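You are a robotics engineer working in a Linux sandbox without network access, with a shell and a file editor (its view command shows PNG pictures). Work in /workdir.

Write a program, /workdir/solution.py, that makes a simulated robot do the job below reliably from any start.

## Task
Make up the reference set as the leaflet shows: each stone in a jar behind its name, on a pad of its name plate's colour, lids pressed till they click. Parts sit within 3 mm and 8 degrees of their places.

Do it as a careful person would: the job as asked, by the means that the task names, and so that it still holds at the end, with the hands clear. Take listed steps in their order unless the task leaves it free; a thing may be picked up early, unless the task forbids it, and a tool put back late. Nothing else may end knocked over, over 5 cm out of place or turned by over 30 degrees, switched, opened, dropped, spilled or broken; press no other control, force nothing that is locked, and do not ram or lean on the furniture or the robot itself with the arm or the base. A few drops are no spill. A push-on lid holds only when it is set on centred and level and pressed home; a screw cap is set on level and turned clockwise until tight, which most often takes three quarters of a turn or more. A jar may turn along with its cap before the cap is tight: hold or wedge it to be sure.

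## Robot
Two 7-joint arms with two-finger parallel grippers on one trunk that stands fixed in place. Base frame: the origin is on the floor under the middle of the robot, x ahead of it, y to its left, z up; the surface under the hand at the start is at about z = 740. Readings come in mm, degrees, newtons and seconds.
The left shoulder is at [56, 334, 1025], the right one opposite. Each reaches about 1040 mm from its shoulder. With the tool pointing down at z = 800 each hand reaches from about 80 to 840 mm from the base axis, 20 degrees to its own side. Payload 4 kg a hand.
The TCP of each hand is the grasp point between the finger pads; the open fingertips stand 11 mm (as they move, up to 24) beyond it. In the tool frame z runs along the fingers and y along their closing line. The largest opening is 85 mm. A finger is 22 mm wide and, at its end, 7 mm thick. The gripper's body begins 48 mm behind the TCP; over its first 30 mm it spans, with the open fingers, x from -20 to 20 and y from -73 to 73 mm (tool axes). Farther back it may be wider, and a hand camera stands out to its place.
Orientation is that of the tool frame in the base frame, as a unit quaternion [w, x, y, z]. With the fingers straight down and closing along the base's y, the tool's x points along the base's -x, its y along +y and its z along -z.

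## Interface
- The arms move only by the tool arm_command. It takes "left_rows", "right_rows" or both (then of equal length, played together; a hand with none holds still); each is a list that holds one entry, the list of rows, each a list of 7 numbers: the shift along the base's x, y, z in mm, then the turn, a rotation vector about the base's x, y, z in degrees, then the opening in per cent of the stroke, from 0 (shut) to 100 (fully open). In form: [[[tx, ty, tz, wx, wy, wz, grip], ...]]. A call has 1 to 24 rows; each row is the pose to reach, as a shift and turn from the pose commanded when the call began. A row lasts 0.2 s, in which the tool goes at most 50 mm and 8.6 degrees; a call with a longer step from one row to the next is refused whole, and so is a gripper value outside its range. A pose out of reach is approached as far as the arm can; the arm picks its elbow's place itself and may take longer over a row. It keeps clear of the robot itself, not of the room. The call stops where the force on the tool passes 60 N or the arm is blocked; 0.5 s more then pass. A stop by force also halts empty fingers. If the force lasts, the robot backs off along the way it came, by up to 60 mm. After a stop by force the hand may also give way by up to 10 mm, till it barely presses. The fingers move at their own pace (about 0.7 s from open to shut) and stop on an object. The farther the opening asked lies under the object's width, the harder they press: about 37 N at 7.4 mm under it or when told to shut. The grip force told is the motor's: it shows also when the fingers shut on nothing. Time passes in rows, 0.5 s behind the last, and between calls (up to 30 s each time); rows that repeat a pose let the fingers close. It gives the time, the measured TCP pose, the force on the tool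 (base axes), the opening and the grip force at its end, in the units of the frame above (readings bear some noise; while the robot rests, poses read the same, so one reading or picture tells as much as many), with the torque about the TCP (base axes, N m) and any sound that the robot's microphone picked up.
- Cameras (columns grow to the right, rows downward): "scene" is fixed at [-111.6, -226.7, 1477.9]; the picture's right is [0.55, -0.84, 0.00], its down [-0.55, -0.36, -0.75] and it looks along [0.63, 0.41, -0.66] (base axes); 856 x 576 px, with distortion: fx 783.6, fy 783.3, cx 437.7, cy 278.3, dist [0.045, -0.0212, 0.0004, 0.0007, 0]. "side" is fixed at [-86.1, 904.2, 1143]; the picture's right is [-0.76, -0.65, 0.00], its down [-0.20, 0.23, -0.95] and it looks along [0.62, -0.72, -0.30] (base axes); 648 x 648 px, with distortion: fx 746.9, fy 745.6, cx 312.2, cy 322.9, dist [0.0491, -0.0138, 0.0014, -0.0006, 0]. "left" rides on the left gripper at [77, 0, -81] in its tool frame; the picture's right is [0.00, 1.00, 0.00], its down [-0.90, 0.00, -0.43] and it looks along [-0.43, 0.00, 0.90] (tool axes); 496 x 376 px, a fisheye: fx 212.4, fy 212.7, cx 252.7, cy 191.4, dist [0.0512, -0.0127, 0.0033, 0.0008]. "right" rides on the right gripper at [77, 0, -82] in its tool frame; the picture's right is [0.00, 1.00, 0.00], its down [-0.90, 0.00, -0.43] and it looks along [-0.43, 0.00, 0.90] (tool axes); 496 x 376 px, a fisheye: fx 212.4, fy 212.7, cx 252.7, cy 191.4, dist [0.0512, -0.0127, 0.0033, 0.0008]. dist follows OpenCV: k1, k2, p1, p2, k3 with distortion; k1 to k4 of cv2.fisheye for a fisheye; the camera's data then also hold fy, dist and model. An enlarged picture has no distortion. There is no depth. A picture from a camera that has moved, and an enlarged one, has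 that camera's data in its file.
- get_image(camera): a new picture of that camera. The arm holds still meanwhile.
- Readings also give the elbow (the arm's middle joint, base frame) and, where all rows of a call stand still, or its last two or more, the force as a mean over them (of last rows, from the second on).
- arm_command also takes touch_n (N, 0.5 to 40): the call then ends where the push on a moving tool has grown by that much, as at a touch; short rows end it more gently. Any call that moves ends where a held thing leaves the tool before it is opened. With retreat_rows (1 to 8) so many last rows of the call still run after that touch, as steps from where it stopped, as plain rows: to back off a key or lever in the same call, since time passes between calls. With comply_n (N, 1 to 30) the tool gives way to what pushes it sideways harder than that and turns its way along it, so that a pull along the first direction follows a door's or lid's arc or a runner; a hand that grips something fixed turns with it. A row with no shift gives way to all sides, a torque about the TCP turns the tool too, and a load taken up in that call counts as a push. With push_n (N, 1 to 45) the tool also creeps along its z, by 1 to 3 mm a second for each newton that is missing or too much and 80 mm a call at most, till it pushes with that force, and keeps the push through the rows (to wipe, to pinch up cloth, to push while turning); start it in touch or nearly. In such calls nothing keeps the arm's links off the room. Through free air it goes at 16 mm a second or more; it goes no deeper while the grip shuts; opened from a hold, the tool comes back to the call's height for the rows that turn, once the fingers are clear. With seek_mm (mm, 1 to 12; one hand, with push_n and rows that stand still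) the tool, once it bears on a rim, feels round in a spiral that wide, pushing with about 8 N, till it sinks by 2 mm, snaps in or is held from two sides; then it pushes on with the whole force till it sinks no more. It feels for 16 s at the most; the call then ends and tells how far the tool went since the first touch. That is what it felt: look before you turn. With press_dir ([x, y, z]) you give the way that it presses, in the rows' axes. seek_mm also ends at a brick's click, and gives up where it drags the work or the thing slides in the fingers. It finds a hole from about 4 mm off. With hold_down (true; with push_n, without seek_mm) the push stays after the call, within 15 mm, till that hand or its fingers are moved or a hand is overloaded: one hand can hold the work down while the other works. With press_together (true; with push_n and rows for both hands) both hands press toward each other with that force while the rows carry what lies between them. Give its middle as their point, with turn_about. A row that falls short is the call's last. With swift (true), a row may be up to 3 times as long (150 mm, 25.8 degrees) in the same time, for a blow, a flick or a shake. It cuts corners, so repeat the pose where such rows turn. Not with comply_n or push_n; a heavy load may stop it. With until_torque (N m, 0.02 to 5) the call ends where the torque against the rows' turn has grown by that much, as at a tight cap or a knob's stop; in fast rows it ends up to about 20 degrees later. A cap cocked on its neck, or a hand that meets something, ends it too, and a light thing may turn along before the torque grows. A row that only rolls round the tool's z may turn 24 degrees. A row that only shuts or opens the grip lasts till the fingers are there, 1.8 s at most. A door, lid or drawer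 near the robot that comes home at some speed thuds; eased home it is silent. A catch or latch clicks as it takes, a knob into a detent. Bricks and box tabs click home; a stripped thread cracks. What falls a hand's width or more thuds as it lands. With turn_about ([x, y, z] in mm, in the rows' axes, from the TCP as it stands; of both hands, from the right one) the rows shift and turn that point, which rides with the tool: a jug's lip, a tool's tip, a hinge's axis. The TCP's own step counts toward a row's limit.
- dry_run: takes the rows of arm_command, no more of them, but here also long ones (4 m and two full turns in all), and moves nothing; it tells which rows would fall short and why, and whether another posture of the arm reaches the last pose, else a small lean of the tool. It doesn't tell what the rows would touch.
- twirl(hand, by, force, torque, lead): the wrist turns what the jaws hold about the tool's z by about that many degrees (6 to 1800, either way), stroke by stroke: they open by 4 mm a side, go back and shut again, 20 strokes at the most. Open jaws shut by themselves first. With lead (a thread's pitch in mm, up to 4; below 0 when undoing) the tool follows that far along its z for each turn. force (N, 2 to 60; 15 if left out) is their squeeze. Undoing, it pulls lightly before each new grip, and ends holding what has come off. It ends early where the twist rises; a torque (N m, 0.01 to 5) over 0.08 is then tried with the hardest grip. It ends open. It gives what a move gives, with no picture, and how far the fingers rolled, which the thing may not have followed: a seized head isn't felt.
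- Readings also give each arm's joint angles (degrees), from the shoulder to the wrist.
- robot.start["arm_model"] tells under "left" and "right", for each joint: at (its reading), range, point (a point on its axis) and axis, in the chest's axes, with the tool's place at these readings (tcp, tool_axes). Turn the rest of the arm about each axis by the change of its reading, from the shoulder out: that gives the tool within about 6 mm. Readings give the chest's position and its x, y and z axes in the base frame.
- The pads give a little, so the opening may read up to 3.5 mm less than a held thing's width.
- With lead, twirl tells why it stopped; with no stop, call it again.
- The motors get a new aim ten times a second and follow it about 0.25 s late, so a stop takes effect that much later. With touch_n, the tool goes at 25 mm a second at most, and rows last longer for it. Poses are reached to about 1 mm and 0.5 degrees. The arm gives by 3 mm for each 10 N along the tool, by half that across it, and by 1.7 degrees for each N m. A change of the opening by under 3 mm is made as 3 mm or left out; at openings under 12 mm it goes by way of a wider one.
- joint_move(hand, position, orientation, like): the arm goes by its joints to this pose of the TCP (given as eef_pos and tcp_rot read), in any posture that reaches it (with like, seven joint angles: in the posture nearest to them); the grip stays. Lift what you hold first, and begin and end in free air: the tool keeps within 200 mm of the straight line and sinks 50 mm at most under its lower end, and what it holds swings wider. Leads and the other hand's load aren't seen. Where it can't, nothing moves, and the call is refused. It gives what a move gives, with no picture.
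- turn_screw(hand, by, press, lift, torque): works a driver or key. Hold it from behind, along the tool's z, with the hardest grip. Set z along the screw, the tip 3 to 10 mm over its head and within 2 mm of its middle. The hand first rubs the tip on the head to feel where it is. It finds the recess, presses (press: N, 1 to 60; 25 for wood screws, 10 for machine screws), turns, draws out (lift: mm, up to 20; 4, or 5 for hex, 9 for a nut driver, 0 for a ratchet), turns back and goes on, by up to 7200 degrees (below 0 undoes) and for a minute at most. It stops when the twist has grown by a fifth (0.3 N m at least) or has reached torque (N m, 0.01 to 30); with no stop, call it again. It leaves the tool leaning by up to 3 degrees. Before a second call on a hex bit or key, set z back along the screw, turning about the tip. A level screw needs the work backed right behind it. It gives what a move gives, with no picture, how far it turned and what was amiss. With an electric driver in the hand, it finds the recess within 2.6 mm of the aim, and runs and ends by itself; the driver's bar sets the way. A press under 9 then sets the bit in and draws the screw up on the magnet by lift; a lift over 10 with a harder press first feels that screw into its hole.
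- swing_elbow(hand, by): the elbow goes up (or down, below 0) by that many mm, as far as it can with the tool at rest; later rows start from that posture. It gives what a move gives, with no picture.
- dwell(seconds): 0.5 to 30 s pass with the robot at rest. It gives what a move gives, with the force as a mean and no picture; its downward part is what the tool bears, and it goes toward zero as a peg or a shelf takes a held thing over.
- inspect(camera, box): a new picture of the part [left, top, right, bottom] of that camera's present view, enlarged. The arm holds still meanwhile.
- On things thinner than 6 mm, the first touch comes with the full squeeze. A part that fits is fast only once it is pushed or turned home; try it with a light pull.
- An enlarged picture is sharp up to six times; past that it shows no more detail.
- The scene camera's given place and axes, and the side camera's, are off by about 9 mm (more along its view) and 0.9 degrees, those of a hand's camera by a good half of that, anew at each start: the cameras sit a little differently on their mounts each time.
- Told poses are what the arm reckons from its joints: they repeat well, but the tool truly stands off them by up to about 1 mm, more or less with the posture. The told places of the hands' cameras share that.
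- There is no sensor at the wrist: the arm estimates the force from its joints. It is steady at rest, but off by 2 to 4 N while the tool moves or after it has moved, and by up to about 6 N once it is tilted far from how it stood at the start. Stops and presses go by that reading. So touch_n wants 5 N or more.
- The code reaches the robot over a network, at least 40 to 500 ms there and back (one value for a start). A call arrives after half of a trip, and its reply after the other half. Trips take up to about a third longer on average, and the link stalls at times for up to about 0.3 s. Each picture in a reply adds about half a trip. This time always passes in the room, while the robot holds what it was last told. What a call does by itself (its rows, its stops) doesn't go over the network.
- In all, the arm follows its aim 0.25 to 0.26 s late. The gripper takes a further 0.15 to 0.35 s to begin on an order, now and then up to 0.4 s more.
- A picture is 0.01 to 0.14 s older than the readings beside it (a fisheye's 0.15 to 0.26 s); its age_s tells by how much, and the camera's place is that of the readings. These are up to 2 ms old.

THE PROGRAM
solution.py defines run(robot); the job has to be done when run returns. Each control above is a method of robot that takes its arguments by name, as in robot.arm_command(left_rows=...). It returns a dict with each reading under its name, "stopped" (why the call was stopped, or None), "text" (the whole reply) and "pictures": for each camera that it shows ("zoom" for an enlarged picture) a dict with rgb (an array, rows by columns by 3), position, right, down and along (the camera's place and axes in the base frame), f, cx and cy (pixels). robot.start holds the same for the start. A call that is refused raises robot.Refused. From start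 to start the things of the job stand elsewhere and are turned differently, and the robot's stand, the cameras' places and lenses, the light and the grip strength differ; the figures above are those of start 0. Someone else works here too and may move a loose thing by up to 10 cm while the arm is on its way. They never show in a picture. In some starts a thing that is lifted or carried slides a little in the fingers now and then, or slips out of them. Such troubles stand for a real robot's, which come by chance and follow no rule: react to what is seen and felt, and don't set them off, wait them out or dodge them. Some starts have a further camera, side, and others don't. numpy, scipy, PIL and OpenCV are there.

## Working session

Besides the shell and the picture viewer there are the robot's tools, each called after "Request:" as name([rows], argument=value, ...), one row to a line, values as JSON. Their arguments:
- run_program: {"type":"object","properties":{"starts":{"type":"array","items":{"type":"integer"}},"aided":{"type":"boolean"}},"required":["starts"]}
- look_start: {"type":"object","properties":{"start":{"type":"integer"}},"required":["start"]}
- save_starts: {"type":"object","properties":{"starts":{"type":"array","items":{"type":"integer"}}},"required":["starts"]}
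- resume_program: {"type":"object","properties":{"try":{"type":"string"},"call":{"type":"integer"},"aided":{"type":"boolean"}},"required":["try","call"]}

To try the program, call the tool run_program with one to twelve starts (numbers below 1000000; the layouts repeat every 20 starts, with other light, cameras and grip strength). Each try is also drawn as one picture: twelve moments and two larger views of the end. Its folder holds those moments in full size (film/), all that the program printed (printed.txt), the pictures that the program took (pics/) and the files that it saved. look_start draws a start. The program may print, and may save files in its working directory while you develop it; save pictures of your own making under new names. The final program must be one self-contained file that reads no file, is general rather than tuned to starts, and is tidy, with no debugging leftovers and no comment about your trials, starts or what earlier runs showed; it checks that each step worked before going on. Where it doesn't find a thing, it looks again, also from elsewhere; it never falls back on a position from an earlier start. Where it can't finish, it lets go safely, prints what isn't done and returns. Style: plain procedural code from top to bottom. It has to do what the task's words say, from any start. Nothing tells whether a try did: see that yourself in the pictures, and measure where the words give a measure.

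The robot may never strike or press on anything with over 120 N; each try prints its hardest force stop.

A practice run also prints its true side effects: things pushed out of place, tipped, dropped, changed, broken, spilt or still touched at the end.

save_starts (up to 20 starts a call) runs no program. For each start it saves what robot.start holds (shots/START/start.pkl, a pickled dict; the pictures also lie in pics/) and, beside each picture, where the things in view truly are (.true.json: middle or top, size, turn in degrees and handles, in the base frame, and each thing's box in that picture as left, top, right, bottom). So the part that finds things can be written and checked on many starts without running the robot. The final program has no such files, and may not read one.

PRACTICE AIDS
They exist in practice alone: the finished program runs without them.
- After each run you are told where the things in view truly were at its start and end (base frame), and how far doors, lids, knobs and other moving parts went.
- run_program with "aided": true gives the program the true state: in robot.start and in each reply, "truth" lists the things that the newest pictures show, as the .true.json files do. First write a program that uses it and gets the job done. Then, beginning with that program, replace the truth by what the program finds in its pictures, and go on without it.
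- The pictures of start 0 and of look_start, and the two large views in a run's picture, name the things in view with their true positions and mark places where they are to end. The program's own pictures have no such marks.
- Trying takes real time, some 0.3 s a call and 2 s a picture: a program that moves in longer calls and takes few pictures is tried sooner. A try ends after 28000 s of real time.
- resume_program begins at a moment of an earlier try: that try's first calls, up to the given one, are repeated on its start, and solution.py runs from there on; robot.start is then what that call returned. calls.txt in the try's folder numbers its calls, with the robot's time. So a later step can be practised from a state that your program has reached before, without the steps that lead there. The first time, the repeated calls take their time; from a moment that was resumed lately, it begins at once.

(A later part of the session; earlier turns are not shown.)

```bash
cd /workdir/src; cat p2_motion.py p3_camera.py
```

```text
# ---------------------------------------------------------------- moving the arms

def reading(hand, name):
    return world.readings[f'{hand}_{name}']


def measured_pose(hand, near_yaw):
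    w, x, y, z = reading(hand, 'tcp_rot')
    angles = (Rotation.from_quat([x, y, z, w]) * FINGERS_DOWN.inv()).as_euler('ZYX', degrees=True)
    angles[0] = near_yaw + wrap(angles[0] - near_yaw)
    return np.r_[reading(hand, 'eef_pos'), angles]


def rows_for(hand, poses):
    arm = world.arms[hand]
    back = attitude(arm.aim).inv()
    rows = [np.r_[pose[:3] - arm.aim[:3], (attitude(pose) * back).as_rotvec(degrees=True), arm.grip].tolist()
            for pose in poses]
    return {f'{hand}_rows': [rows]}


def command(hand, poses, **options):
    """Plays the poses as one call and keeps track of where the arm is aiming afterwards."""
    arm = world.arms[hand]
    reply = world.robot.arm_command(**rows_for(hand, poses), **options)
    world.readings.update(reply)
    world.clicked |= 'snap' in reply['text']
    arm.pose = measured_pose(hand, (arm.aim[3] + poses[-1][3]) / 2)
    error = arm.pose - poses[-1]
    arm.aim = poses[-1] + np.where((np.abs(error) > 1.5) | bool(reply['stopped']), error, 0.2 * error)
    return reply


def move(hand, goal, step=40., **options):
    """Goes to the pose in a straight line; returns why it was stopped, or None."""
    while True:
        start = world.arms[hand].aim
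        span = goal - start
        count = int(np.ceil(max(np.linalg.norm(span[:3]) / step, np.linalg.norm(span[3:]) / 8, 1)))
        poses = [start + span * (i + 1) / count for i in range(min(count, 20))]
        reply = command(hand, poses + poses[-1:] * 2, **options)
        if reply['stopped'] or count <= 20:
            return reply['stopped']
        if np.abs(world.arms[hand].pose - poses[-1]).max() > 10:
            return 'out of reach'


def go(hand, goal):
    """A move through free air, which has to arrive."""
    for _ in range(2):
        stopped = move(hand, goal)
        if stopped:
            raise Setback(f'the {hand} hand was stopped: {stopped}')
        if np.abs(world.arms[hand].pose - goal).max() < 1.5:
            return
    if np.abs(world.arms[hand].pose - goal).max() > 10:
        world.arms[hand].cramped = True
        raise Setback(f'the {hand} hand fell short')


def at_height(hand, height):
    goal = world.arms[hand].aim.copy()
    goal[2] = world.arms[hand].table + height
    return goal


def height_of(hand):
    return world.arms[hand].pose[2] - world.arms[hand].table


def lower(hand, goal):
    """Goes down gently till the goal or a touch that lasts; returns how far short of the goal it ended."""
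    arm = world.arms[hand]
    for _ in range(4):
        before = arm.pose[2]
        move(hand, goal, step=3., touch_n=6.)
        if arm.pose[2] - goal[2] < 3 or before - arm.pose[2] < 0.8:
            break
    return arm.pose[2] - goal[2]


def set_gap(hand, gap):
    """Moves the fingers. A soft part may quiver between them and halt them, and then the order is repeated."""
    arm = world.arms[hand]
    arm.grip = float(np.clip(100 * gap / STROKE, 0, 100))
    for _ in range(4):
        if not command(hand, [arm.aim] * 3)['stopped']:
            break
    return reading(hand, 'finger_gap')


def azimuth(hand, place):
    dx, dy = place[:2] - SHOULDER[hand]
    return np.degrees(np.arctan2(dy, dx))


def wrist_yaws(hand, place, yaw, period):
    """All yaws equal to this one, up to the period, that the wrist can take at the place.

    A leaning hand has to keep its fingers pointing away from the shoulder, whatever yaw is asked.
    """
    least, most, period = (155, 205, 10) if world.arms[hand].lean else (15, 265, period)
    return [y for y in wrap(yaw, period) + np.arange(-360, 361, period)
            if least <= SIDE[hand] * (y - azimuth(hand, place)) <= most]


def easy_yaw(hand, place):
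    """The yaw nearest to straight ahead that the wrist can take at the place."""
    return SIDE[hand] * max(0., SIDE[hand] * azimuth(hand, place) + 15)


def reach_at(height, lean=0):
    return np.sqrt(733. ** 2 - (height + 25) ** 2) + 4.5 * lean


def reaches(hand, place, lean=0):
    return distance(place, SHOULDER[hand]) < reach_at(90, lean) and place[0] > 200


def lean_for(hand, place):
    return 0 if reaches(hand, place) else 3 + min(lean for lean in range(MOST_LEAN) if reaches(hand, place, lean))


def pulled_in(hand, place, height, lean=0):
    """The nearest place that the hand reaches with ease at this height: neither at full stretch nor cramped."""
    radius = np.clip(distance(place, SHOULDER[hand]), 170 + 0.8 * height, reach_at(height, lean) - 15)
    return SHOULDER[hand] + radius * heading(azimuth(hand, place))


def hand_points(pose, gap):
    """Points on the outside of the fingers, the gripper, the wrist and the camera."""
    tip, half = tip_reach(gap), gap / 2
    outline = [(tip, half), (tip, half + 7), (tip - 18, half + 9), (tip - 34, half + 16), (-30, 58), (-48, 73)]
    points = [(x, side * y, z) for z, y in outline for x in (-11, 0, 11) for side in (-1, 1)]
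    points += [(x, y, z) for x in (-20, 20) for y in (-73, -35, 0, 35, 73) for z in (-48, -78)]
    points += [(x, y, z) for x in (58, 105) for y in (-20, 20) for z in (-68, -110)]
    points += [(*(radius * heading(a)), z) for a in range(0, 360, 30) for radius, z in ((50, -80), (65, -140))]
    points += [(110, y, -145) for y in (-45, 0, 45)]
    return attitude(pose).apply(points) + pose[:3]


def leaflet_room(points):
    """Least distance of the points, with z counted from the table, from the leaflet and its stand."""
    if world.leaflet is None:
        return np.inf
    back, along, up = into_frame(points, world.leaflet).T
    return np.max([up * np.cos(LEAFLET_SLOPE) - back * np.sin(LEAFLET_SLOPE), back - LEAFLET_DEPTH,
                   np.abs(along) - LEAFLET_WIDTH / 2, up - LEAFLET_HEIGHT], 0).min()


def room(points, apart_from=None):
    """Least distance of the points from all that stands on the table, but for one part or slot."""
    posts = [(part.place, part.radius, part.top) for part in world.parts if part is not apart_from]
    posts += [(slot_place(slot), 23, stack_top(slot)) for slot in range(4) if slot != apart_from]
    rooms = [np.maximum(np.linalg.norm(points[:, :2] - place, axis=1) - radius, points[:, 2] - top).min()
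             for place, radius, top in posts]
    if not isinstance(apart_from, int):
        x, y, z = into_frame(points, world.holder).T
        rooms.append(np.max([np.abs(x) - HOLDER_SIZE[0] / 2, np.abs(y) - HOLDER_SIZE[1] / 2,
                             z - HOLDER_SIZE[2]], 0).min())
    return min(rooms + [leaflet_room(points) - 8])


def yaw_room(hand, place, height, gap, yaw, apart_from):
    """Ranks a yaw by the room that it leaves round the hand, then by how little the wrist has to turn."""
    points = hand_points(np.array([place[0], place[1], height, yaw, 0, 0]), gap)
    return min(room(points, apart_from), 14.) - 0.005 * abs(yaw - world.arms[hand].aim[3])


def travel(hand, goal):
    """Rises, crosses over, round the leaflet if need be, and comes down to the goal."""
    arm = world.arms[hand]
    start, end = arm.aim.copy(), goal.copy()
    start[2] = end[2] = max(start[2], goal[2])
    if start[2] > arm.aim[2] + 3:
        start[:2] = pulled_in(hand, start, start[2] - arm.table, start[4])
        if distance(start, arm.aim) > 1 and height_of(hand) < 85:
            go(hand, at_height(hand, 90))
    if end[2] > goal[2] + 3:
        end[:2] = pulled_in(hand, end, end[2] - arm.table, end[4])

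    def room_on_way(a, b):
        return min(leaflet_room(hand_points(pose - [0, 0, arm.table, 0, 0, 0], STROKE * arm.grip / 100))
                   for pose in np.linspace(a, b, 25))

    way = [start, end]
    if world.leaflet is not None:
        enough = min(20, room_on_way(start, start) - 2, room_on_way(end, end) - 2)
        for back in (50, 100, 150, 200, 250):
            if room_on_way(*way[len(way) // 2 - 1:len(way) // 2 + 1]) > enough:
                break
            shift = np.r_[-back * heading(world.leaflet[2]), 0, 0, 0, 0]
            way = [start, start + shift, end + shift, end]
    for pose in way + [goal]:
        if np.abs(pose - arm.aim).max() > 0.5:
            go(hand, pose)


def wound_up(hand, leeway=(110, 65, 65, 90, 70, 70, np.inf)):
    """Tells if the arm has swung round into a posture from which its joints soon meet their limits."""
    return world.arms[hand].cramped or (np.abs(np.subtract(reading(hand, 'joint angles'), EASY_POSTURE)) > leeway).any()


def park(hand):
    """Takes the hand to its own side of the table, and the arm into an easy posture."""
    arm, pose = world.arms[hand], pose_at(hand, PARKING[hand], HIGH, easy_yaw(hand, PARKING[hand]))
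    try:
        travel(hand, pose)
    except Setback:
        if not wound_up(hand) or height_of(hand) < 150:
            raise
    if wound_up(hand, 30):
        world.readings.update(world.robot.joint_move(hand=hand, position=pose[:3].tolist(),
                                                     orientation=np.roll(attitude(pose).as_quat(), 1).tolist(),
                                                     like=EASY_POSTURE))
        arm.aim, arm.pose, arm.cramped = pose, measured_pose(hand, pose[3]), False


def parked(hand):
    return distance(world.arms[hand].aim, PARKING[hand]) < 10


def take_turn(hand):
    """Gets the other arm out of this one's way, and this one into an easy posture."""
    other = HANDS[1 - HANDS.index(hand)]
    if not parked(other):
        park(other)
    if wound_up(hand):
        park(hand)


# ---------------------------------------------------------------- the hand cameras

def axes_of(picture):
    u, _, vt = np.linalg.svd([picture['right'], picture['down'], picture['along']])
    return u @ vt


def make_view(hand, picture):
    """Splits a picture into log brightness and two log colour ratios: red and blue against green."""
    arm, axes = world.arms[hand], axes_of(picture)
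    tones = np.log(picture['rgb'].astype(np.float32) + 8)
    return SimpleNamespace(hand=hand, pose=arm.pose.copy(), axes=axes, place=arm.pose[:3] + arm.eye @ axes,
                           focal=picture['f'], middle=np.array([picture['cx'], picture['cy']]),
                           size=np.array(tones.shape[1::-1]), light=blurred(tones.mean(2), 0.8),
                           colour=blurred(tones[..., ::2] - tones[..., 1:2], 1))


def look(hand, centre, radius):
    """An enlarged picture of the space round a point."""
    arm = world.arms[hand]
    lens = arm.lens
    rim = np.array([[*(centre[:2] + radius * heading(a)), arm.table + centre[2] + up]
                    for a in range(0, 360, 20) for up in (-13, 13)])
    rays = attitude(arm.pose).inv().apply(rim - arm.pose[:3]) @ arm.eye_axes.T - arm.eye - arm.mount[:3]
    across = np.hypot(rays[:, 0], rays[:, 1])[:, None] + 1e-9
    angle = np.minimum(np.arctan2(across, rays[:, 2:]), 0.95)
    bent = angle * np.polyval([*lens['dist'][3::-1], 1], angle ** 2)
    pixels = [lens['cx'], lens['cy']] + lens['f'] * bent * rays[:, :2] / across
    size = np.array(lens['rgb'].shape[1::-1])
    low = np.clip(pixels.min(0), 0, size - 40)
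    high = np.clip(pixels.max(0), low + 40, size)
    reply = world.robot.inspect(camera=hand, box=[int(edge) for edge in (*low, *high)])
    return make_view(hand, reply['pictures']['zoom'])


def camera_of(view, mount=None):
    """The camera's true axes and place, with z counted from the table."""
    arm = world.arms[view.hand]
    mount = arm.mount if mount is None else mount
    return (cv2.Rodrigues(np.radians(mount[3:]))[0] @ view.axes,
            view.place + mount[:3] @ view.axes - [0, 0, arm.table])


def project(view, points, mount=None):
    axes, place = camera_of(view, mount)
    rays = (points - place) @ axes.T
    return view.middle + view.focal * rays[..., :2] / np.maximum(rays[..., 2:], 1)


def in_picture(view, pixels):
    return ((pixels > 2) & (pixels < view.size - 3)).all(-1)


def sample(image, pixels):
    """The image's values at an array of pixels with two leading axes."""
    return cv2.remap(image, pixels.astype(np.float32), None, cv2.INTER_LINEAR, borderMode=cv2.BORDER_REPLICATE)


def blurred(image, sigma):
    return cv2.GaussianBlur(image, (0, 0), sigma)


def level_grid(centre, half, step, height):
    """Points of a level square; the first axis runs along x and the second along y."""
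    steps = np.arange(-half, half + step / 2, step)
    x, y = np.meshgrid(centre[0] + steps, centre[1] + steps, indexing='ij')
    return np.dstack([x, y, np.full_like(x, height)])


def clear_of_hand(view, points):
    """Which points are in the picture and short of the direction in which the fingers begin."""
    rays = attitude(view.pose).inv().apply((points - camera_of(view)[1]).reshape(-1, 3)).reshape(points.shape)
    return in_picture(view, project(view, points)) & (-rays[..., 0] < 0.64 * rays[..., 2])


def behind_leaflet(points):
    if world.leaflet is None:
        return np.zeros(points.shape[:-1], bool)
    local = into_frame(points, world.leaflet)
    return (local[..., 0] > 0) & (np.abs(local[..., 1]) < LEAFLET_WIDTH / 2 + local[..., 0])


def greenness(view):
    return -view.colour.mean(2)


def normals_in(view, points, normals, mount=None):
    """Where level edges show, which way they face in the picture, and the pixels per mm across them."""
    pixels = project(view, points, mount)
    along = project(view, points + 0.1 * np.cross([0, 0, 1], normals), mount) - pixels
    across = along[:, ::-1] * [1, -1] / (np.linalg.norm(along, axis=1)[:, None] + 1e-9)
    scale = 10 * ((project(view, points + 0.1 * normals, mount) - pixels) * across).sum(1)
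    return pixels, across * np.sign(scale)[:, None], np.abs(scale)


def steepest_steps(image, pixels, across, window, signs=1):
    """Searches across each edge for the steepest step of its sign; gives its place and its size."""
    offsets = np.outer(window, np.linspace(-1, 1, 41)) * np.ones((len(pixels), 1))
    probes = pixels[:, None] + offsets[..., None] * across[:, None]
    nudge = 0.7 * across[:, None]
    slope = (sample(image, probes + nudge) - sample(image, probes - nudge)) * np.reshape(signs, (-1, 1))
    best = slope.argmax(1)[:, None]
    size = np.take_along_axis(slope, best, 1)
    weight = np.clip(slope - size / 2, 0, None) * (np.abs(offsets - np.take_along_axis(offsets, best, 1)) < 2)
    offset = (weight * offsets).sum(1) / (weight.sum(1) + 1e-9)
    return pixels + offset[:, None] * across, (size * (best > 0) * (best < 40))[:, 0]


# ---------------------------------------------------------------- finding the holder

def rectangle(centre, size, height):
    """Points along a level rectangle's sides, and their outward normals."""
    points, normals = [], []
    for axis in (0, 1):
        for side in (-1, 1):
            for along in np.arange(2 - size[1 - axis] / 2, size[1 - axis] / 2 - 1.9, (1., 2.)[axis]):
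                offset, normal = np.zeros(3), np.zeros(3)
                offset[axis], offset[1 - axis], normal[axis] = side * size[axis] / 2, along, side
                points.append(offset + [*centre, height])
                normals.append(normal)
    return np.array(points), np.array(normals)


@lru_cache(None)
def holder_edges():
    """The edges of the four plates (groups 0 to 3) and of the top face (group 4), in the holder's frame."""
    shapes = [rectangle((x, PLATE_Y), PLATE_SIZE, PLATE_TOP) for x in SLOT_X]
    shapes.append(rectangle((0, 0), HOLDER_SIZE[:2], HOLDER_SIZE[2]))
    groups = np.concatenate([np.full(len(points), k) for k, (points, _) in enumerate(shapes)])
    return np.vstack([s[0] for s in shapes]), np.vstack([s[1] for s in shapes]), groups


def match_holder(view, holder, mount, window):
    """Pairs points on the holder's edges with steps in the picture, within the window in mm."""
    model, normals, groups = holder_edges()
    points, normals = from_frame(model, holder), from_frame(normals, [0, 0, holder[2]])
    pixels, across, scale = normals_in(view, points, normals, mount)
    window = np.clip(window * scale, 2.5, 40)
    signs = np.array([-shade for shade in PLATE_SHADE] + [1])[groups]
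    on_plate, plate_step = steepest_steps(view.light, pixels, across, window, signs)
    on_rim, rim_step = steepest_steps(greenness(view), pixels, across, window, signs)
    far_side = ((camera_of(view)[1] - points) * normals).sum(1) < 0
    good = np.where(groups < 4, plate_step > 0.07, (rim_step > 0.025) & far_side) & in_picture(view, pixels)
    return SimpleNamespace(view=view, model=model[good], groups=groups[good],
                           found=np.where((groups < 4)[:, None], on_plate, on_rim)[good],
                           across=(across / np.maximum(scale, 0.3)[:, None])[good])


def misfit(match, holder, mount):
    """How far the matched steps lie from the holder's edges, in mm."""
    return ((project(match.view, from_frame(match.model, holder), mount) - match.found) * match.across).sum(1)


def plates_matched(match, holder, mount, tolerance):
    close = np.abs(misfit(match, holder, mount)) < tolerance
    ends = np.abs(np.abs(match.model[:, 1] - PLATE_Y) - PLATE_SIZE[1] / 2) > 0.1
    return sum((close & (match.groups == k) & ends).sum() >= 8 and (close & (match.groups == k) & ~ends).sum() >= 20
               for k in range(4))


def solve_holder(matches, holder, mount, spread):
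    """The holder's frame that suits the matches best; an uncalibrated camera may shift on its mount too."""
    def errors(holder, mount):
        return np.concatenate([np.where(m.groups < 4, 1., 0.5) * misfit(m, holder, mount) for m in matches])

    if world.arms[matches[0].view.hand].calibrated:
        return least_squares(errors, holder, args=(mount,), loss='cauchy', f_scale=spread).x, mount
    best = least_squares(lambda x: np.r_[errors(x[:3], x[3:]), 0.3 * spread * x[3:] / MOUNT_PLAY],
                         np.r_[holder, mount], loss='cauchy', f_scale=spread).x
    return best[:3], best[3:]


def fit_holder(view, holder, mount, windows):
    """Refines the holder's frame in one picture, and counts the plates that bear it out."""
    for window in windows:
        match = match_holder(view, holder, mount, window)
        if len(match.model) < 40:
            return SimpleNamespace(holder=holder, match=match, plates=0)
        holder, mount = solve_holder([match], holder, mount, window / 4)
    return SimpleNamespace(holder=holder, match=match, plates=plates_matched(match, holder, mount, 0.6))


@lru_cache(None)
def holder_stencil(yaw):
    """What plates and outline look like from above, at 2 mm a cell."""
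    x, y, _ = into_frame(level_grid((0, 0), 150, 2, 0), [0, 0, yaw]).transpose(2, 0, 1)
    plates = np.zeros_like(x)
    for middle, shade in zip(SLOT_X, PLATE_SHADE):
        outside = np.maximum(np.abs(x - middle) - PLATE_SIZE[0] / 2, np.abs(y - PLATE_Y) - PLATE_SIZE[1] / 2)
        plates += shade * (2. * (outside < 0) - (outside < 5))
    outside = np.maximum(np.abs(x) - HOLDER_SIZE[0] / 2, np.abs(y) - HOLDER_SIZE[1] / 2)
    return np.dstack([plates, 0.3 * np.sign(outside) * (np.abs(outside) < 7)]).astype(np.float32)


def search_holder(view, around, reach, yaws):
    """Looks for the holder within reach of a place and at these yaws; answers like fit_holder."""
    arm = world.arms[view.hand]
    grid = level_grid(around, 150 + reach, 2, HOLDER_SIZE[2])
    seen = (clear_of_hand(view, grid) & ~behind_leaflet(grid)).astype(np.float32)
    images = view.light, 4 * greenness(view)
    fits = []
    for rise in (0,) if arm.calibrated else (0, -11, 11, -22, 22):
        mount = arm.mount + [0, 0, rise, 0, 0, 0]
        layers = [sample(image, project(view, grid, mount)) for image in images]
        features = np.dstack([seen * np.clip(layer - blurred(seen * layer, 6) / (blurred(seen, 6) + 1e-6), -0.3, 0.3)
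                              for layer in layers])
        guesses = []
        for yaw in yaws:
            scores = cv2.matchTemplate(features, holder_stencil(round(yaw)), cv2.TM_CCORR)
            i, j = np.unravel_index(scores.argmax(), scores.shape)
            guesses.append((scores[i, j], *grid[i + 75, j + 75, :2], yaw))
        fits.append(fit_holder(view, np.array(max(guesses)[1:]), mount, (5, 4, 2.5, 1.5, 1)))
        if fits[-1].plates == 4:
            break
    return max(fits, key=lambda fit: fit.plates)


def fit_mount(hand, views):
    """Finds how the camera really sits on the hand from pictures of the holder; tells if they all agree."""
    arm = world.arms[hand]
    fits = [search_holder(view, world.holder, 30, world.holder[2:]) for view in views]
    fits = [fit for fit in fits if fit.plates >= 3]
    if len(fits) < 3:
        return False
    holder, mount, matches = fits[0].holder, arm.mount, [fit.match for fit in fits]
    for spread in (5, 1, 0.3):
        holder, mount = solve_holder(matches, holder, mount, spread)
    for window in (3, 1.5, 1.2):
        matches = [match_holder(view, holder, mount, window) for view in views]
        holder, mount = solve_holder(matches, holder, mount, window / 3)
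    if sum(plates_matched(match, holder, mount, 1.) >= 2 for match in matches) < len(views) - 1:
        return False
    world.holder, arm.mount, arm.calibrated = holder, mount, True
    return True
```

```bash
cd /workdir/src; cat p4_parts.py
```

```text
# ---------------------------------------------------------------- measuring round parts

@lru_cache(None)
def ring_stencil(radius, step):
    """The doubled angle of the outward direction, on a thin ring."""
    x, y, _ = level_grid((0, 0), 27, step, 0).transpose(2, 0, 1)
    thin, wide = (np.exp(-((np.hypot(x, y) - radius) / width) ** 2) for width in (step, 5 * step))
    turn = (thin / thin.sum() - 0.6 * wide / wide.sum()) * np.exp(2j * np.arctan2(y, x))
    return np.dstack([turn.real, turn.imag]).astype(np.float32)


def edge_turns(view, grid):
    """The doubled angle of the brightness slope over a level grid; faint and strong edges count alike."""
    pixels = project(view, grid)
    along_x, along_y = np.gradient(blurred(sample(view.light, pixels), 0.8))
    slope = along_x + 1j * along_y
    power = np.abs(slope) ** 2
    turn = in_picture(view, pixels) * 2 * slope ** 2 / (power + 2 * blurred(power, 3) + 2 * np.median(power) + 1e-9)
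    return np.dstack([turn.real, turn.imag]).astype(np.float32)


def fit_rings(view, rings, centre, base, reach, step):
    """The place within reach where the picture's edges follow the rings best, and how well, from 0 to 1."""
    votes = sum(cv2.matchTemplate(edge_turns(view, level_grid(centre, 27 + reach, step, base + height)),
                                  ring_stencil(radius, step), cv2.TM_CCORR) for radius, height in rings) / len(rings)
    peak = np.array(np.unravel_index(votes.argmax(), votes.shape))
    cells = np.indices(votes.shape).transpose(1, 2, 0)
    weight = np.clip(votes - votes.max() + 0.05, 0, None) * (np.abs(cells - peak).max(2) < 3)
    return centre[:2] - reach + step * np.tensordot(weight, cells, 2) / weight.sum(), votes.max()


# ---------------------------------------------------------------- measuring stones

def tint_of(view):
    return view.colour - world.arms[view.hand].table_colour


def likeness(tint, kind):
    """One where the tint is the stone's own, and zero or less where it is the table's or another stone's."""
    along = tint @ kind.tint / (kind.tint @ kind.tint)
    return along - np.abs(tint @ (kind.tint[::-1] * [1, -1])) / (kind.tint @ kind.tint)


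def stone_surface(kind):
    """Points on a cabochon: an oval wall with a rounded foot, and a dome above it."""
    rises = np.radians(np.arange(0, 71, 10))
    levels = [(0.87, 0), (1, 0.17), *zip(np.cos(rises) ** 0.8, 0.45 + 0.55 * np.sin(rises) ** 0.8)]
    oval = heading(np.arange(0, 360, 3)).T * [kind.length / 2, kind.width / 2]
    return np.vstack([np.c_[scale * oval, np.full(len(oval), level * kind.height)] for scale, level in levels])


def fit_stone(view, kind, centre, base):
    """A stone's level frame [x, y, yaw] and the misfit of its outline in mm; None if it isn't there."""
    like = likeness(tint_of(view), kind).astype(np.float32)
    middle = project(view, np.r_[centre[:2], base + kind.height / 2])
    scale = view.focal / ((np.r_[centre[:2], base] - camera_of(view)[1]) @ view.axes[2])
    patches, _ = cv2.findContours((like > 0.35).astype(np.uint8), cv2.RETR_EXTERNAL, cv2.CHAIN_APPROX_NONE)
    patches = [patch[:, 0] for patch in patches if cv2.contourArea(patch) > 100 * scale ** 2]
    if not patches:
        return None, np.inf
    ways, surface = heading(np.arange(0, 360, 4)), stone_surface(kind) + [0, 0, base]
    extent = (min(patches, key=lambda patch: distance(patch.mean(0), middle)) @ ways).max(0)

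    def errors(x):
        return ((project(view, from_frame(surface, x[:3])) @ ways).max(0) - extent) / scale + x[3]

    fit = min((least_squares(errors, [*centre[:2], yaw, 0], x_scale=[1, 1, 20, 1]) for yaw in (0, 60, 120)),
              key=lambda fit: fit.cost)
    for window in (1., 0.6):
        pixels = project(view, from_frame(surface, fit.x[:3]))
        edge, _ = steepest_steps(-like * np.exp(view.light), pixels[(pixels @ ways).argmax(0)], ways.T, window * scale)
        extent = (edge * ways.T).sum(1)
        fit = least_squares(errors, fit.x, x_scale=[1, 1, 20, 1], loss='cauchy', f_scale=0.06)
    return fit.x[:3], np.abs(fit.fun).mean() + abs(fit.x[3]) / 3


# ---------------------------------------------------------------- finding the loose parts and the leaflet

@lru_cache(None)
def sector_stencils(radius):
    """For each of eight sectors: the mean just inside a circle less the mean just outside, at 2 mm a cell."""
    x, y, _ = level_grid((0, 0), 34, 2, 0).transpose(2, 0, 1)
    out, sector = np.hypot(x, y) - radius, np.floor(np.arctan2(y, x) / (np.pi / 4) + 0.5) % 8
    inside, outside = (out > -12) & (out < -1), (out > 3) & (out < 10)
    return [((inside & (sector == k)) / (inside & (sector == k)).sum()
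             - (outside & (sector == k)) / (outside & (sector == k)).sum()).astype(np.float32) for k in range(8)]


def disc_scores(image, radius):
    """How much higher the image is inside a circle than round it, nearly all the way round."""
    return np.sort([cv2.filter2D(image.astype(np.float32), -1, stencil) for stencil in sector_stencils(radius)], 0)[1:4].mean(0)


def peaks(scores, least):
    return np.argwhere((scores >= cv2.dilate(scores, np.ones((15, 15)))) & (scores > least))


def plain_view(view, points):
    """Which places on the table this picture shows well: steeply from above, and not behind something big."""
    eye = camera_of(view)[1]
    x, y, _ = np.moveaxis(into_frame(points, world.holder), -1, 0)
    plain = (np.abs(x) > HOLDER_SIZE[0] / 2 + 5) | (np.abs(y) > HOLDER_SIZE[1] / 2 + 5)
    plain &= np.linalg.norm(points[..., :2] - eye[:2], axis=-1) < 0.62 * eye[2]
    for way in range(0, 360, 90):
        plain &= clear_of_hand(view, points + [*(26 * heading(way)), 0])
    return plain & ~behind_leaflet(points)


def new_part(name, place):
    return SimpleNamespace(name=name, place=np.array(place[:2]), radius=KINDS[name].length / 2,
                           top=KINDS[name].height, checked=False, doubts=0)


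def find_parts(view):
    """The loose parts that a picture of a stretch of table shows well."""
    grid = level_grid(camera_of(view)[1], 270, 2, 10)
    pixels, plain = project(view, grid), plain_view(view, grid)
    tint, light = sample(blurred(tint_of(view), 1), pixels), sample(blurred(view.light, 1), pixels)
    found = []
    for stone in STEPS[2]:
        scores = disc_scores(np.clip(likeness(tint, KINDS[stone]), 0, 1), 9)
        found += [new_part(stone, grid[i, j]) for i, j in peaks(scores, 0.5)]
    grey = np.clip(tint.min(2) + tint.mean(2), -0.04, 0.07) / 2
    for i, j in peaks(disc_scores(grey, 22.5), 0.004):
        if not plain[i, j] or any(distance(part.place, grid[i, j]) < 22 for part in found):
            continue
        away = np.linalg.norm(grid - grid[i, j], axis=2)
        around = (away > 27) & (away < 35)
        if np.median(np.abs(tint[around]).max(1)) > 0.06:
            continue
        shade = np.median(light[away < 10]) - np.median(light[around])
        red, blue = np.median(tint[away < 10], 0)
        if shade < -0.55 or red - blue > 0.04:
            scores = disc_scores(-light if shade < -0.55 else tint[..., 0], 16) * (away < 14)
            found.append(new_part('black pad' if shade < -0.55 else 'white pad', grid[scores == scores.max()][0]))
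            continue
        (jar, as_jar), (lid, as_lid) = (fit_rings(view, RINGS[name], grid[i, j], 0, 8, 0.8) for name in ('jar', 'lid'))
        haze = min(np.percentile(tint[away < 17].mean(1), 25), 0.045)
        if max(as_jar, as_lid) > 0.15:
            found.append(new_part('lid', lid) if as_lid - as_jar + 3 * haze > 0.135 else new_part('jar', jar))
    return [part for part in found if plain_view(view, np.r_[part.place, 10])]


def map_table(views):
    """A grid on the table's plane, and where on it the pictures show bare table, paper and the holder's tint."""
    grid = level_grid((600, 100), 700, 4, 0)
    table, paper, holder = np.zeros((3, *grid.shape[:2]), bool)
    for view in views:
        pixels, seen = project(view, grid), clear_of_hand(view, grid)
        tint, light = sample(blurred(tint_of(view), 1.5), pixels), sample(view.light, pixels)
        red, blue = tint.transpose(2, 0, 1)
        table |= seen & (np.abs(tint).max(2) < 0.04)
        paper |= seen & (red > 0.07) & (red - blue > 0.03) & (light > np.median(light[seen]) - 0.5)
        holder |= seen & (np.abs(tint - HOLDER_TINT).max(2) < 0.05) & (blue - red > 0.07)
    return SimpleNamespace(grid=grid, table=table, paper=paper & ~table, holder=holder & ~table)


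def find_leaflet(chart):
    """The leaflet's frame: the middle of its foot, and the way it leans back. None if it isn't seen whole."""
    _, labels, stats, _ = cv2.connectedComponentsWithStats(chart.paper.astype(np.uint8))
    for label in 1 + np.flatnonzero(stats[1:, cv2.CC_STAT_AREA] > 300):
        feet = []
        for yaw in np.arange(-60, 60, 0.5):
            back, along, _ = into_frame(chart.grid[labels == label], [0, 0, yaw]).T
            front = np.percentile(back, 0.3)
            foot = along[back < front + 12]
            feet.append((len(foot), np.ptp(foot), *from_frame([front, foot.min() + np.ptp(foot) / 2], [0, 0, yaw]), yaw))
        _, width, *frame = max(feet)
        back, along, _ = into_frame(chart.grid, frame).transpose(2, 0, 1)
        before = (np.abs(back + 20) < 10) & (np.abs(along) < width / 2)
        if abs(width - LEAFLET_WIDTH) < 45 and chart.table[before].mean() > 0.5:
            return np.array(frame)
    return None
```

```bash
cd /workdir/src; cat p5_task.py
```

```text
# ---------------------------------------------------------------- looking round

def scan(hand):
    """A picture of all the table that the camera shows steeply from where the hand is."""
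    pose, height = world.arms[hand].pose, height_of(hand) + EYE_ABOVE
    return look(hand, np.r_[pose[:2] + (0.13 * height - EYE_BEHIND) * heading(pose[3]), 12], 0.52 * height)


def safe_spot(hand, place, height, yaw):
    """The place, or the next best one that is within reach and keeps the hand off the trunk and the leaflet."""
    spot = pulled_in(hand, np.maximum(place, [280, -np.inf]), height)
    while leaflet_room(hand_points(np.r_[spot, height, yaw, 0, 0], STROKE)) < 25:
        spot -= 10 * heading(world.leaflet[2])
    return spot


def hover(hand, place, height, yaw=None):
    """Brings the camera over the place, with the wrist near this yaw where reach and leaflet allow."""
    wanted = world.arms[hand].aim[3] if yaw is None else yaw
    choices = []
    for yaw in wrist_yaws(hand, place, wanted, 15):
        ideal = place[:2] + EYE_BEHIND * heading(yaw)
        spot = safe_spot(hand, ideal, height, yaw)
        choices.append((distance(spot, ideal) + 0.15 * abs(wrap(yaw - wanted)), *spot, yaw))
    _, x, y, yaw = min(choices)
    travel(hand, pose_at(hand, (x, y), height, yaw))


def nearest_hand(place):
    return min(HANDS, key=lambda hand: distance(place, SHOULDER[hand]))


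def note_parts(view):
    """Brings the list of loose parts up to date. A clear jar is easily missed, so it is given a close look first."""
    found = find_parts(view)
    kept = []
    for part in world.parts:
        same = [new for new in found if distance(new.place, part.place) < 15]
        if same and (same[0].name == part.name or part.checked and {part.name, same[0].name} == {'jar', 'lid'}):
            found = [new for new in found if new is not same[0]]
            part.place = same[0].place
            kept.append(part)
        elif not same and (part.name == 'jar' and not part.doubts or not plain_view(view, np.r_[part.place, 10])):
            kept.append(part)
    world.parts = kept + found


def look_round(hand, place):
    take_turn(hand)
    hover(hand, place, 210)
    note_parts(scan(hand))


def survey():
    """Pictures of the whole table from high up; each round takes them from other places than the last."""
    wide, turn = ((0, 0), (1, 180), (-1, 0), (0, 180))[world.surveys % 4]
    world.surveys += 1
    views = []
    for hand, (outer, inner) in (('right', (-250, -10)), ('left', (480, 230))):
        take_turn(hand)
        outer, near, far = outer + SIDE[hand] * 70 * wide, 470 - 0.5 * turn, 645 - 0.5 * turn
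        for place in ((near, outer), (far, outer), (far, inner), (near, inner)):
            place = pulled_in(hand, np.array(place), HIGH)
            travel(hand, pose_at(hand, place, HIGH, easy_yaw(hand, place) + SIDE[hand] * turn))
            views.append(scan(hand))
        colours = []
        for view in views[-4:]:
            grid = level_grid(camera_of(view)[1], 200, 4, 0)
            colours.append(sample(view.colour, project(view, grid))[clear_of_hand(view, grid)])
        if world.arms[hand].table_colour is None:
            world.arms[hand].table_colour = np.median(np.vstack(colours), 0)
    return views


def find_holder(hand, around):
    """Looks for the holder round a place, from two sides if need be; tells if it is there."""
    take_turn(hand)
    for turn in (0, 120):
        hover(hand, around, 230, world.arms[hand].aim[3] + turn)
        fit = search_holder(scan(hand), around, 120, range(0, 360, 3))
        if fit.plates >= 3:
            world.holder = fit.holder
            return True
    return False


def holder_in_place(hand, slot):
    """Measures the holder's frame again, round the slot; tells if it is still where it was."""
    view = look(hand, np.r_[slot_place(slot), HOLDER_SIZE[2]], 95)
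    fit = fit_holder(view, world.holder, world.arms[hand].mount, (4, 2, 1))
    shift = distance(from_frame([SLOT_X[slot], POCKET_Y], fit.holder), slot_place(slot))
    if fit.plates == 0:
        return (np.abs(misfit(fit.match, world.holder, world.arms[hand].mount)) < 1.2).sum() > 70
    if shift < 2.5 * fit.plates:
        world.holder = fit.holder
    return shift < 2.5 * fit.plates


def follow_holder(hand):
    if not find_holder(hand, world.holder):
        raise Setback('the holder is not in sight')


# ---------------------------------------------------------------- getting ready

def begin(robot):
    world.robot, world.readings, world.arms = robot, dict(robot.start), {}
    for hand in HANDS:
        pose, picture = measured_pose(hand, 0), robot.start['pictures'][hand]
        axes = axes_of(picture)
        world.arms[hand] = SimpleNamespace(aim=pose.copy(), pose=pose, grip=100., lean=0, cramped=False, held=None, table=740.,
                                           table_colour=None, lens=picture, mount=np.zeros(6), calibrated=False,
                                           eye=axes @ (picture['position'] - pose[:3]),
                                           eye_axes=attitude(pose).inv().apply(axes))
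    world.holder = world.leaflet = world.chart = None
    world.parts, world.missing, world.layers, world.surveys, world.clicked = [], set(), [0] * 4, 0, False


def calibrate(hand):
    """Finds how the camera sits on the hand by looking at the holder from all sides, near and far."""
    take_turn(hand)
    views = []
    for turn, height, *offset in ((20, 200, 10, 50), (20, 120, 25, -30), (100, 120, 100, 30), (100, 200, 10, -60),
                                  (180, 200, 140, -50), (180, 120, 100, 30), (260, 120, 25, -30), (260, 200, 120, 60)):
        yaw = azimuth(hand, world.holder) + SIDE[hand] * turn
        travel(hand, pose_at(hand, safe_spot(hand, from_frame(offset, [*world.holder[:2], yaw]), height, yaw), height, yaw))
        views.append(look(hand, np.r_[world.holder[:2], HOLDER_SIZE[2]], 140 if height > 150 else 110))
    return fit_mount(hand, views)


def feel_height(hand):
    """Touches the holder's top to learn the table's height as this arm reckons it."""
    arm = world.arms[hand]
    spot = min((from_frame([x, 34], world.holder) for x in (-66, 0, 66)),
               key=lambda spot: distance(spot, SHOULDER[hand]))
    if not reaches(hand, spot):
        return
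    top = HOLDER_SIZE[2] + tip_reach(0)
    arm.grip = 0.
    travel(hand, pose_at(hand, spot, top + 20, best_yaw(hand, spot, top, 0, world.holder[2], 180, 0)))
    short = lower(hand, at_height(hand, top - 12))
    rise = height_of(hand) - top
    arm.grip = 100.
    go(hand, at_height(hand, 90))
    if short > 1.5 and abs(rise) > 2:
        arm.table += rise
        arm.mount[:3] += arm.eye_axes @ [0, 0, -rise]


def get_ready():
    """Finds the leaflet and the holder, calibrates both cameras and lists the loose parts."""
    views = []
    for hand in HANDS:
        park(hand)
    for _ in range(4):
        views += survey()
        chart = map_table(views)
        world.leaflet = find_leaflet(chart)
        if world.leaflet is None:
            continue
        weight = blurred((chart.holder & ~behind_leaflet(chart.grid)).astype(np.float32), 12)
        around = chart.grid[weight == weight.max()][0]
        if find_holder(nearest_hand(around), around):
            break
    else:
        raise Setback('the leaflet or the holder is not in sight')
    for hand in sorted(HANDS, key=lambda hand: distance(world.holder, SHOULDER[hand])):
        for _ in range(3):
            if calibrate(hand):
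                break
            follow_holder(hand)
        else:
            raise Setback(f'the {hand} camera could not be calibrated')
        feel_height(hand)
    world.chart = map_table(views)
    for view in views:
        note_parts(view)


# ---------------------------------------------------------------- picking up and putting down

def best_yaw(hand, place, height, gap, yaw, period, apart_from):
    return max(wrist_yaws(hand, place, yaw, period),
               key=lambda yaw: yaw_room(hand, place, height, gap, yaw, apart_from))


def symmetry(kind):
    """The least turn after which the fingers meet the part in the same way."""
    return 180 if kind.length > kind.width else 10


def measure(view, kind, place, base, least=0.225):
    """The level frame of such a part near the place, with its underside at that height; None if there is none."""
    if kind.family == 'stone':
        frame, error = fit_stone(view, kind, place, base)
        return frame if error < 0.5 and distance(frame, place) < 14 else None
    centre, score = fit_rings(view, RINGS[kind.family], place, base, 9, 0.3)
    return np.r_[centre, 0] if score > least else None


def measure_seated(view, kind, slot):
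    """The level frame of such a part in the slot; None if there is none, or if it doesn't lie flat."""
    place = slot_place(slot)
    if kind.family == 'stone':
        frame, error = fit_stone(view, kind, place, kind.seat)
        return frame if error < 0.13 and distance(frame, place) < 6 else None
    centre, score = fit_rings(view, SEATED_RINGS[kind.family], place, kind.seat, 4, 0.3)
    grid = level_grid(place, 30, 1, kind.seat + kind.height)
    away, light = np.linalg.norm(grid[..., :2] - place, axis=2), sample(view.light, project(view, grid))
    shade = np.median(light[away < 15]) - np.median(light[np.abs(away - 27) < 2])
    return np.r_[centre, 0] if score > 0.35 and shade * kind.shade >= 0.4 * kind.shade ** 2 else None


def look_at(hand, kind, place, base):
    return look(hand, np.r_[place[:2], base + kind.height / 2], kind.length / 2 + 14)


def examine(hand, part):
    """Gives a loose part a close look; returns its frame if it is there and is what it was taken for."""
    name = part.name
    view = look_at(hand, KINDS[name], part.place, 0)
    if name in ('jar', 'lid'):
        part.name = max(('jar', 'lid'), key=lambda name: fit_rings(view, RINGS[name], part.place, 0, 9, 0.3)[1])
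    frame = measure(view, KINDS[part.name], part.place, 0)
    if frame is None:
        part.name = name
        part.doubts += 1
        look_round(hand, part.place)
        raise Setback(f'the {name} is not where it was seen')
    part.place, part.checked = frame[:2], True
    return frame


def holding(hand):
    arm = world.arms[hand]
    return reading(hand, 'finger_force') > 0.6 and reading(hand, 'finger_gap') > STROKE * arm.grip / 100 - 1.5


def grip(hand, name, frame, base):
    """Comes down round a part that stands at this frame and height, and shuts the fingers on it."""
    arm, kind = world.arms[hand], KINDS[name]
    opening = STROKE * arm.grip / 100
    yaw = arm.aim[3] + (wrap(frame[2] - arm.aim[3], 180) if symmetry(kind) == 180 and not arm.lean else 0)
    place, tips = frame[:2] + 0.3 * arm.lean * heading(yaw), base + tip_reach(kind.width) + 0.05 * arm.lean
    go(hand, pose_at(hand, place, tips + kind.height + 8, yaw))
    if lower(hand, pose_at(hand, place, tips + kind.hold, yaw)) > 3:
        raise Setback(f'the fingers met something on their way down to the {name}')
    gaps = [set_gap(hand, kind.width - squeeze) for squeeze in kind.squeezes + kind.squeezes[-1:]]
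    if not holding(hand) or gaps[-1] > kind.width + 2.5 or abs(gaps[-1] - gaps[-2]) > 1.3:
        set_gap(hand, opening)
        raise Setback(f'the fingers did not get a steady hold of the {name}')
    arm.held = SimpleNamespace(name=name, below=height_of(hand) - base,
                               offset=np.array([into_frame(frame[:2], arm.pose[[0, 1, 3]])[0], 0]))


def pick_up(hand, part, name, lean=0):
    arm, kind = world.arms[hand], KINDS[name]
    take_turn(hand)
    arm.grip = 100 * (kind.width + kind.margin) / STROKE
    height, gap = kind.hold + tip_reach(kind.width), kind.width + kind.margin
    hover(hand, part.place, 210, best_yaw(hand, part.place, height, gap, 0, 10, part))
    note_parts(scan(hand))
    if not any(other is part for other in world.parts):
        raise Setback(f'the {name} is not where it was seen')
    arm.lean = lean
    yaw = best_yaw(hand, part.place, height, gap, 0, 10, part)
    for _ in range(3):
        travel(hand, pose_at(hand, part.place, 90, yaw))
        frame = examine(hand, part)
        if part.name != name:
            raise Setback(f'what looked like a {name} is a {part.name}')
        yaw = best_yaw(hand, part.place, height, gap, frame[2], symmetry(kind), part)
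        if distance(frame, arm.pose) < 4 and abs(yaw - arm.aim[3]) < 12:
            break
    grip(hand, name, frame, 0)
    world.parts = [other for other in world.parts if other is not part]


def carry(hand, place, yaw):
    """Takes the held part over a place, with its underside a little above all that stands on the table."""
    arm = world.arms[hand]
    height = 12 + arm.held.below + max(HOLDER_SIZE[2], *(stack_top(slot) for slot in range(4)))
    go(hand, at_height(hand, max(height, height_of(hand))))
    travel(hand, pose_at(hand, place, height, yaw))
    if not holding(hand):
        raise Setback(f'the {arm.held.name} is no longer in the hand')


def let_go(hand):
    arm = world.arms[hand]
    set_gap(hand, KINDS[arm.held.name].width + 8)
    arm.held, arm.lean = None, 0
    go(hand, at_height(hand, max(105, height_of(hand))))


def free_spot(near, hands):
    """The nearest place on the table with room all round that these hands reach."""
    chart = world.chart
    spots = chart.grid[::4, ::4][cv2.blur(chart.table.astype(np.float32), (25, 25))[::4, ::4] > 0.95]
    spots = [spot for spot in spots if all(distance(spot, SHOULDER[hand]) < reach_at(130) for hand in hands)]
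    if not spots:
        raise Setback('there is no free place on the table')
    return min(spots, key=lambda spot: distance(spot, near) - 20 * min(room(spot[None]), 60)
               - 20 * min(leaflet_room(spot[None]), 120))[:2]


def put_down(hand, spot):
    """Sets the held part on the table."""
    arm = world.arms[hand]
    name, below = arm.held.name, arm.held.below
    carry(hand, spot, best_yaw(hand, spot, below, KINDS[name].width + 8, 0, 10, None))
    go(hand, at_height(hand, below + 27))
    if lower(hand, at_height(hand, below - 0.5)) > 10.5:
        look_round(hand, spot)
        raise Setback(f'something is in the way of the {name}')
    let_go(hand)
    world.parts.append(new_part(name, spot))
    world.parts[-1].checked = True
    return world.parts[-1]


# ---------------------------------------------------------------- building up the set

def check_hold(hand):
    """Measures where a jar or lid lies between the fingers; they hide too much of the smaller parts for that."""
    arm = world.arms[hand]
    kind, base, tool = KINDS[arm.held.name], height_of(hand) - arm.held.below, arm.pose[[0, 1, 3]]
    if kind.family in ('jar', 'lid'):
        frame = measure(look_at(hand, kind, tool, base), kind, tool, base, 0.18)
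        if frame is not None:
            arm.held.offset = into_frame(frame[:2], tool)


def slot_yaw(hand, kind, slot):
    """The yaw for working in a slot: with room for the fingers, and the name plates in the camera's sight."""
    place, height = slot_place(slot), kind.seat + kind.hold + tip_reach(kind.width)
    in_sight = world.holder[2] + 90 - 40 * np.sign(SLOT_X[slot])
    return max(wrist_yaws(hand, place, world.holder[2], symmetry(kind)),
               key=lambda yaw: yaw_room(hand, place, height, kind.width + 8, yaw, slot) + 4 * heading(yaw - in_sight)[0])


def seat(hand, slot):
    """Lowers the held part into its slot and lets go once it is down."""
    arm = world.arms[hand]
    held, kind = arm.held, KINDS[arm.held.name]
    for _ in range(3):
        if not reaches(hand, slot_place(slot)):
            break
        carry(hand, slot_place(slot), slot_yaw(hand, kind, slot))
        if not holder_in_place(hand, slot):
            follow_holder(hand)
            continue
        check_hold(hand)
        yaw = arm.aim[3] + wrap(world.holder[2] - arm.aim[3], symmetry(kind))
        place = from_frame(-held.offset, [*slot_place(slot), yaw])
        go(hand, pose_at(hand, place, kind.rim + 4 + held.below, yaw))
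        short = lower(hand, pose_at(hand, place, kind.release + held.below, yaw))
        if 4.5 < short < kind.rim - kind.release + 2 and holding(hand) and kind.family in ('jar', 'lid'):
            command(hand, [arm.aim] * 2, push_n=8, seek_mm=3)
            short = lower(hand, at_height(hand, kind.release + held.below))
        if not holding(hand) or short <= 4.5 and holder_in_place(hand, slot):
            let_go(hand)
            return
    raise Setback(f'the {held.name} would not go into its place')


def see_seated(hand, name, slot):
    """The frame of the part in its slot, seen from straight above; None if it isn't there."""
    kind = KINDS[name]
    for turn in (0, 90):
        hover(hand, slot_place(slot), 105, world.arms[hand].aim[3] + turn)
        if not holder_in_place(hand, slot):
            follow_holder(hand)
            continue
        frame = measure_seated(look_at(hand, kind, slot_place(slot), kind.seat), kind, slot)
        if frame is not None:
            return frame
    return None


def sits_right(name, frame, slot):
    askew = abs(wrap(frame[2] - world.holder[2], 180)) if symmetry(KINDS[name]) == 180 else 0
    return distance(frame, slot_place(slot)) < 2.2 and askew < 5


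def press_lid(hand, slot):
    """Presses on the middle of the lid with shut fingers, harder and harder, till it clicks."""
    arm, place = world.arms[hand], slot_place(slot)
    top = KINDS['lid'].seat + KINDS['lid'].height + tip_reach(0)
    set_gap(hand, 0)
    travel(hand, pose_at(hand, place, top + 12, best_yaw(hand, place, top, 0, 0, 10, slot)))
    short = lower(hand, at_height(hand, top - 3.5))
    for force in (20, 30, 38, 45):
        if world.clicked or not 1.2 < short < 8:
            break
        command(hand, [arm.aim] * 5, push_n=force)
    go(hand, at_height(hand, 105))
    return world.clicked


def take_out(hand, name, frame, slot):
    """Grips a part again that sits badly in its slot."""
    arm, kind = world.arms[hand], KINDS[name]
    set_gap(hand, kind.width + 8)
    base = max(kind.seat, kind.release)
    yaw = best_yaw(hand, frame, base + kind.hold + tip_reach(kind.width), kind.width + 8, frame[2], symmetry(kind), slot)
    travel(hand, pose_at(hand, frame, 105, yaw))
    grip(hand, name, frame, base)
    arm.held.below += base - kind.seat


def hands_for(*places):
    return [hand for hand in HANDS if all(reaches(hand, place) for place in places)]


def choose_part(name, slot):
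    """The most promising part of this name; those that only one hand reaches go first, to where it reaches."""
    def candidates():
        return [part for part in world.parts if reaches(nearest_hand(part.place), part.place, MOST_LEAN - 3)
                and (part.name == name or {part.name, name} == {'jar', 'lid'} and not part.checked)]

    if not any(part.name == name and not part.doubts for part in candidates()):
        for view in survey():
            note_parts(view)
    parts = candidates()
    if not parts:
        raise Setback(f'no {name} is in sight and in reach')
    return min(parts, key=lambda part: (part.doubts, part.name != name, not hands_for(part.place, slot_place(slot)),
                                        len(hands_for(part.place)), distance(part.place, slot_place(slot))))


def fetch(name, slot):
    """Picks up a part with a hand that reaches the slot, passing it over by way of the table if need be."""
    part = choose_part(name, slot)
    if not hands_for(part.place, slot_place(slot)):
        hand = nearest_hand(part.place)
        spot = free_spot(part.place, HANDS)
        look_round(hand, spot)
        pick_up(hand, part, name, lean_for(hand, part.place))
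        part = put_down(hand, free_spot(spot, HANDS))
    hands = hands_for(part.place, slot_place(slot))
    if not hands:
        raise Setback('neither hand reaches the holder')
    hand = min(hands, key=parked)
    pick_up(hand, part, name)
    return hand


def put_in(name, slot):
    """Fits a part in its slot and makes sure of it. One that got away may have fallen into place by itself."""
    hand, frame = min(hands_for(slot_place(slot)) or HANDS, key=parked), None
    if name in world.missing:
        take_turn(hand)
        frame = see_seated(hand, name, slot)
    world.clicked = False
    if frame is None:
        hand = fetch(name, slot)
        seat(hand, slot)
        frame = see_seated(hand, name, slot)
    for _ in range(4):
        if frame is None:
            break
        if press_lid(hand, slot) if name == 'lid' else sits_right(name, frame, slot):
            world.layers[slot] += 1
            return
        take_out(hand, name, frame, slot)
        seat(hand, slot)
        frame = see_seated(hand, name, slot)
    world.missing.add(name)
    look_round(hand, slot_place(slot))
    raise Setback(f'the {name} is not in its place')


def recover():
    """After a setback: sets down what a hand still holds, backs off and looks at where it happened."""
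    for hand in HANDS:
        arm = world.arms[hand]
        place, arm.lean = arm.pose[:2].copy(), arm.lean if arm.held else 0
        if arm.held:
            set_gap(hand, STROKE * arm.grip / 100)
            if holding(hand):
                put_down(hand, free_spot(place, [hand]))
                continue
            world.missing.add(arm.held.name)
            let_go(hand)
        elif height_of(hand) < 85:
            go(hand, at_height(hand, 105))
        else:
            continue
        if world.chart:
            look_round(hand, place)


def persevere(tries, job, *arguments):
    """Tries a job again after each setback; tells if it got done."""
    for attempt in range(tries):
        try:
            if attempt:
                recover()
            job(*arguments)
            return True
        except (Setback, world.robot.Refused) as setback:
            print(f'Setback: {setback}')
    return False


def withdraw():
    recover()
    for hand in HANDS:
        world.arms[hand].grip = 100.
        park(hand)


def run(robot):
    begin(robot)
    if persevere(2, get_ready):
        for step in STEPS:
            if not all([persevere(8, put_in, name, slot) for slot, name in enumerate(step)]):
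                break
    persevere(3, withdraw)
    for slot, layers in enumerate(world.layers):
        missing = ', '.join(step[slot] for step in STEPS[layers:])
        print(f'{STEPS[2][slot].upper()}:', f'not done, lacks {missing}' if missing else 'done')
```

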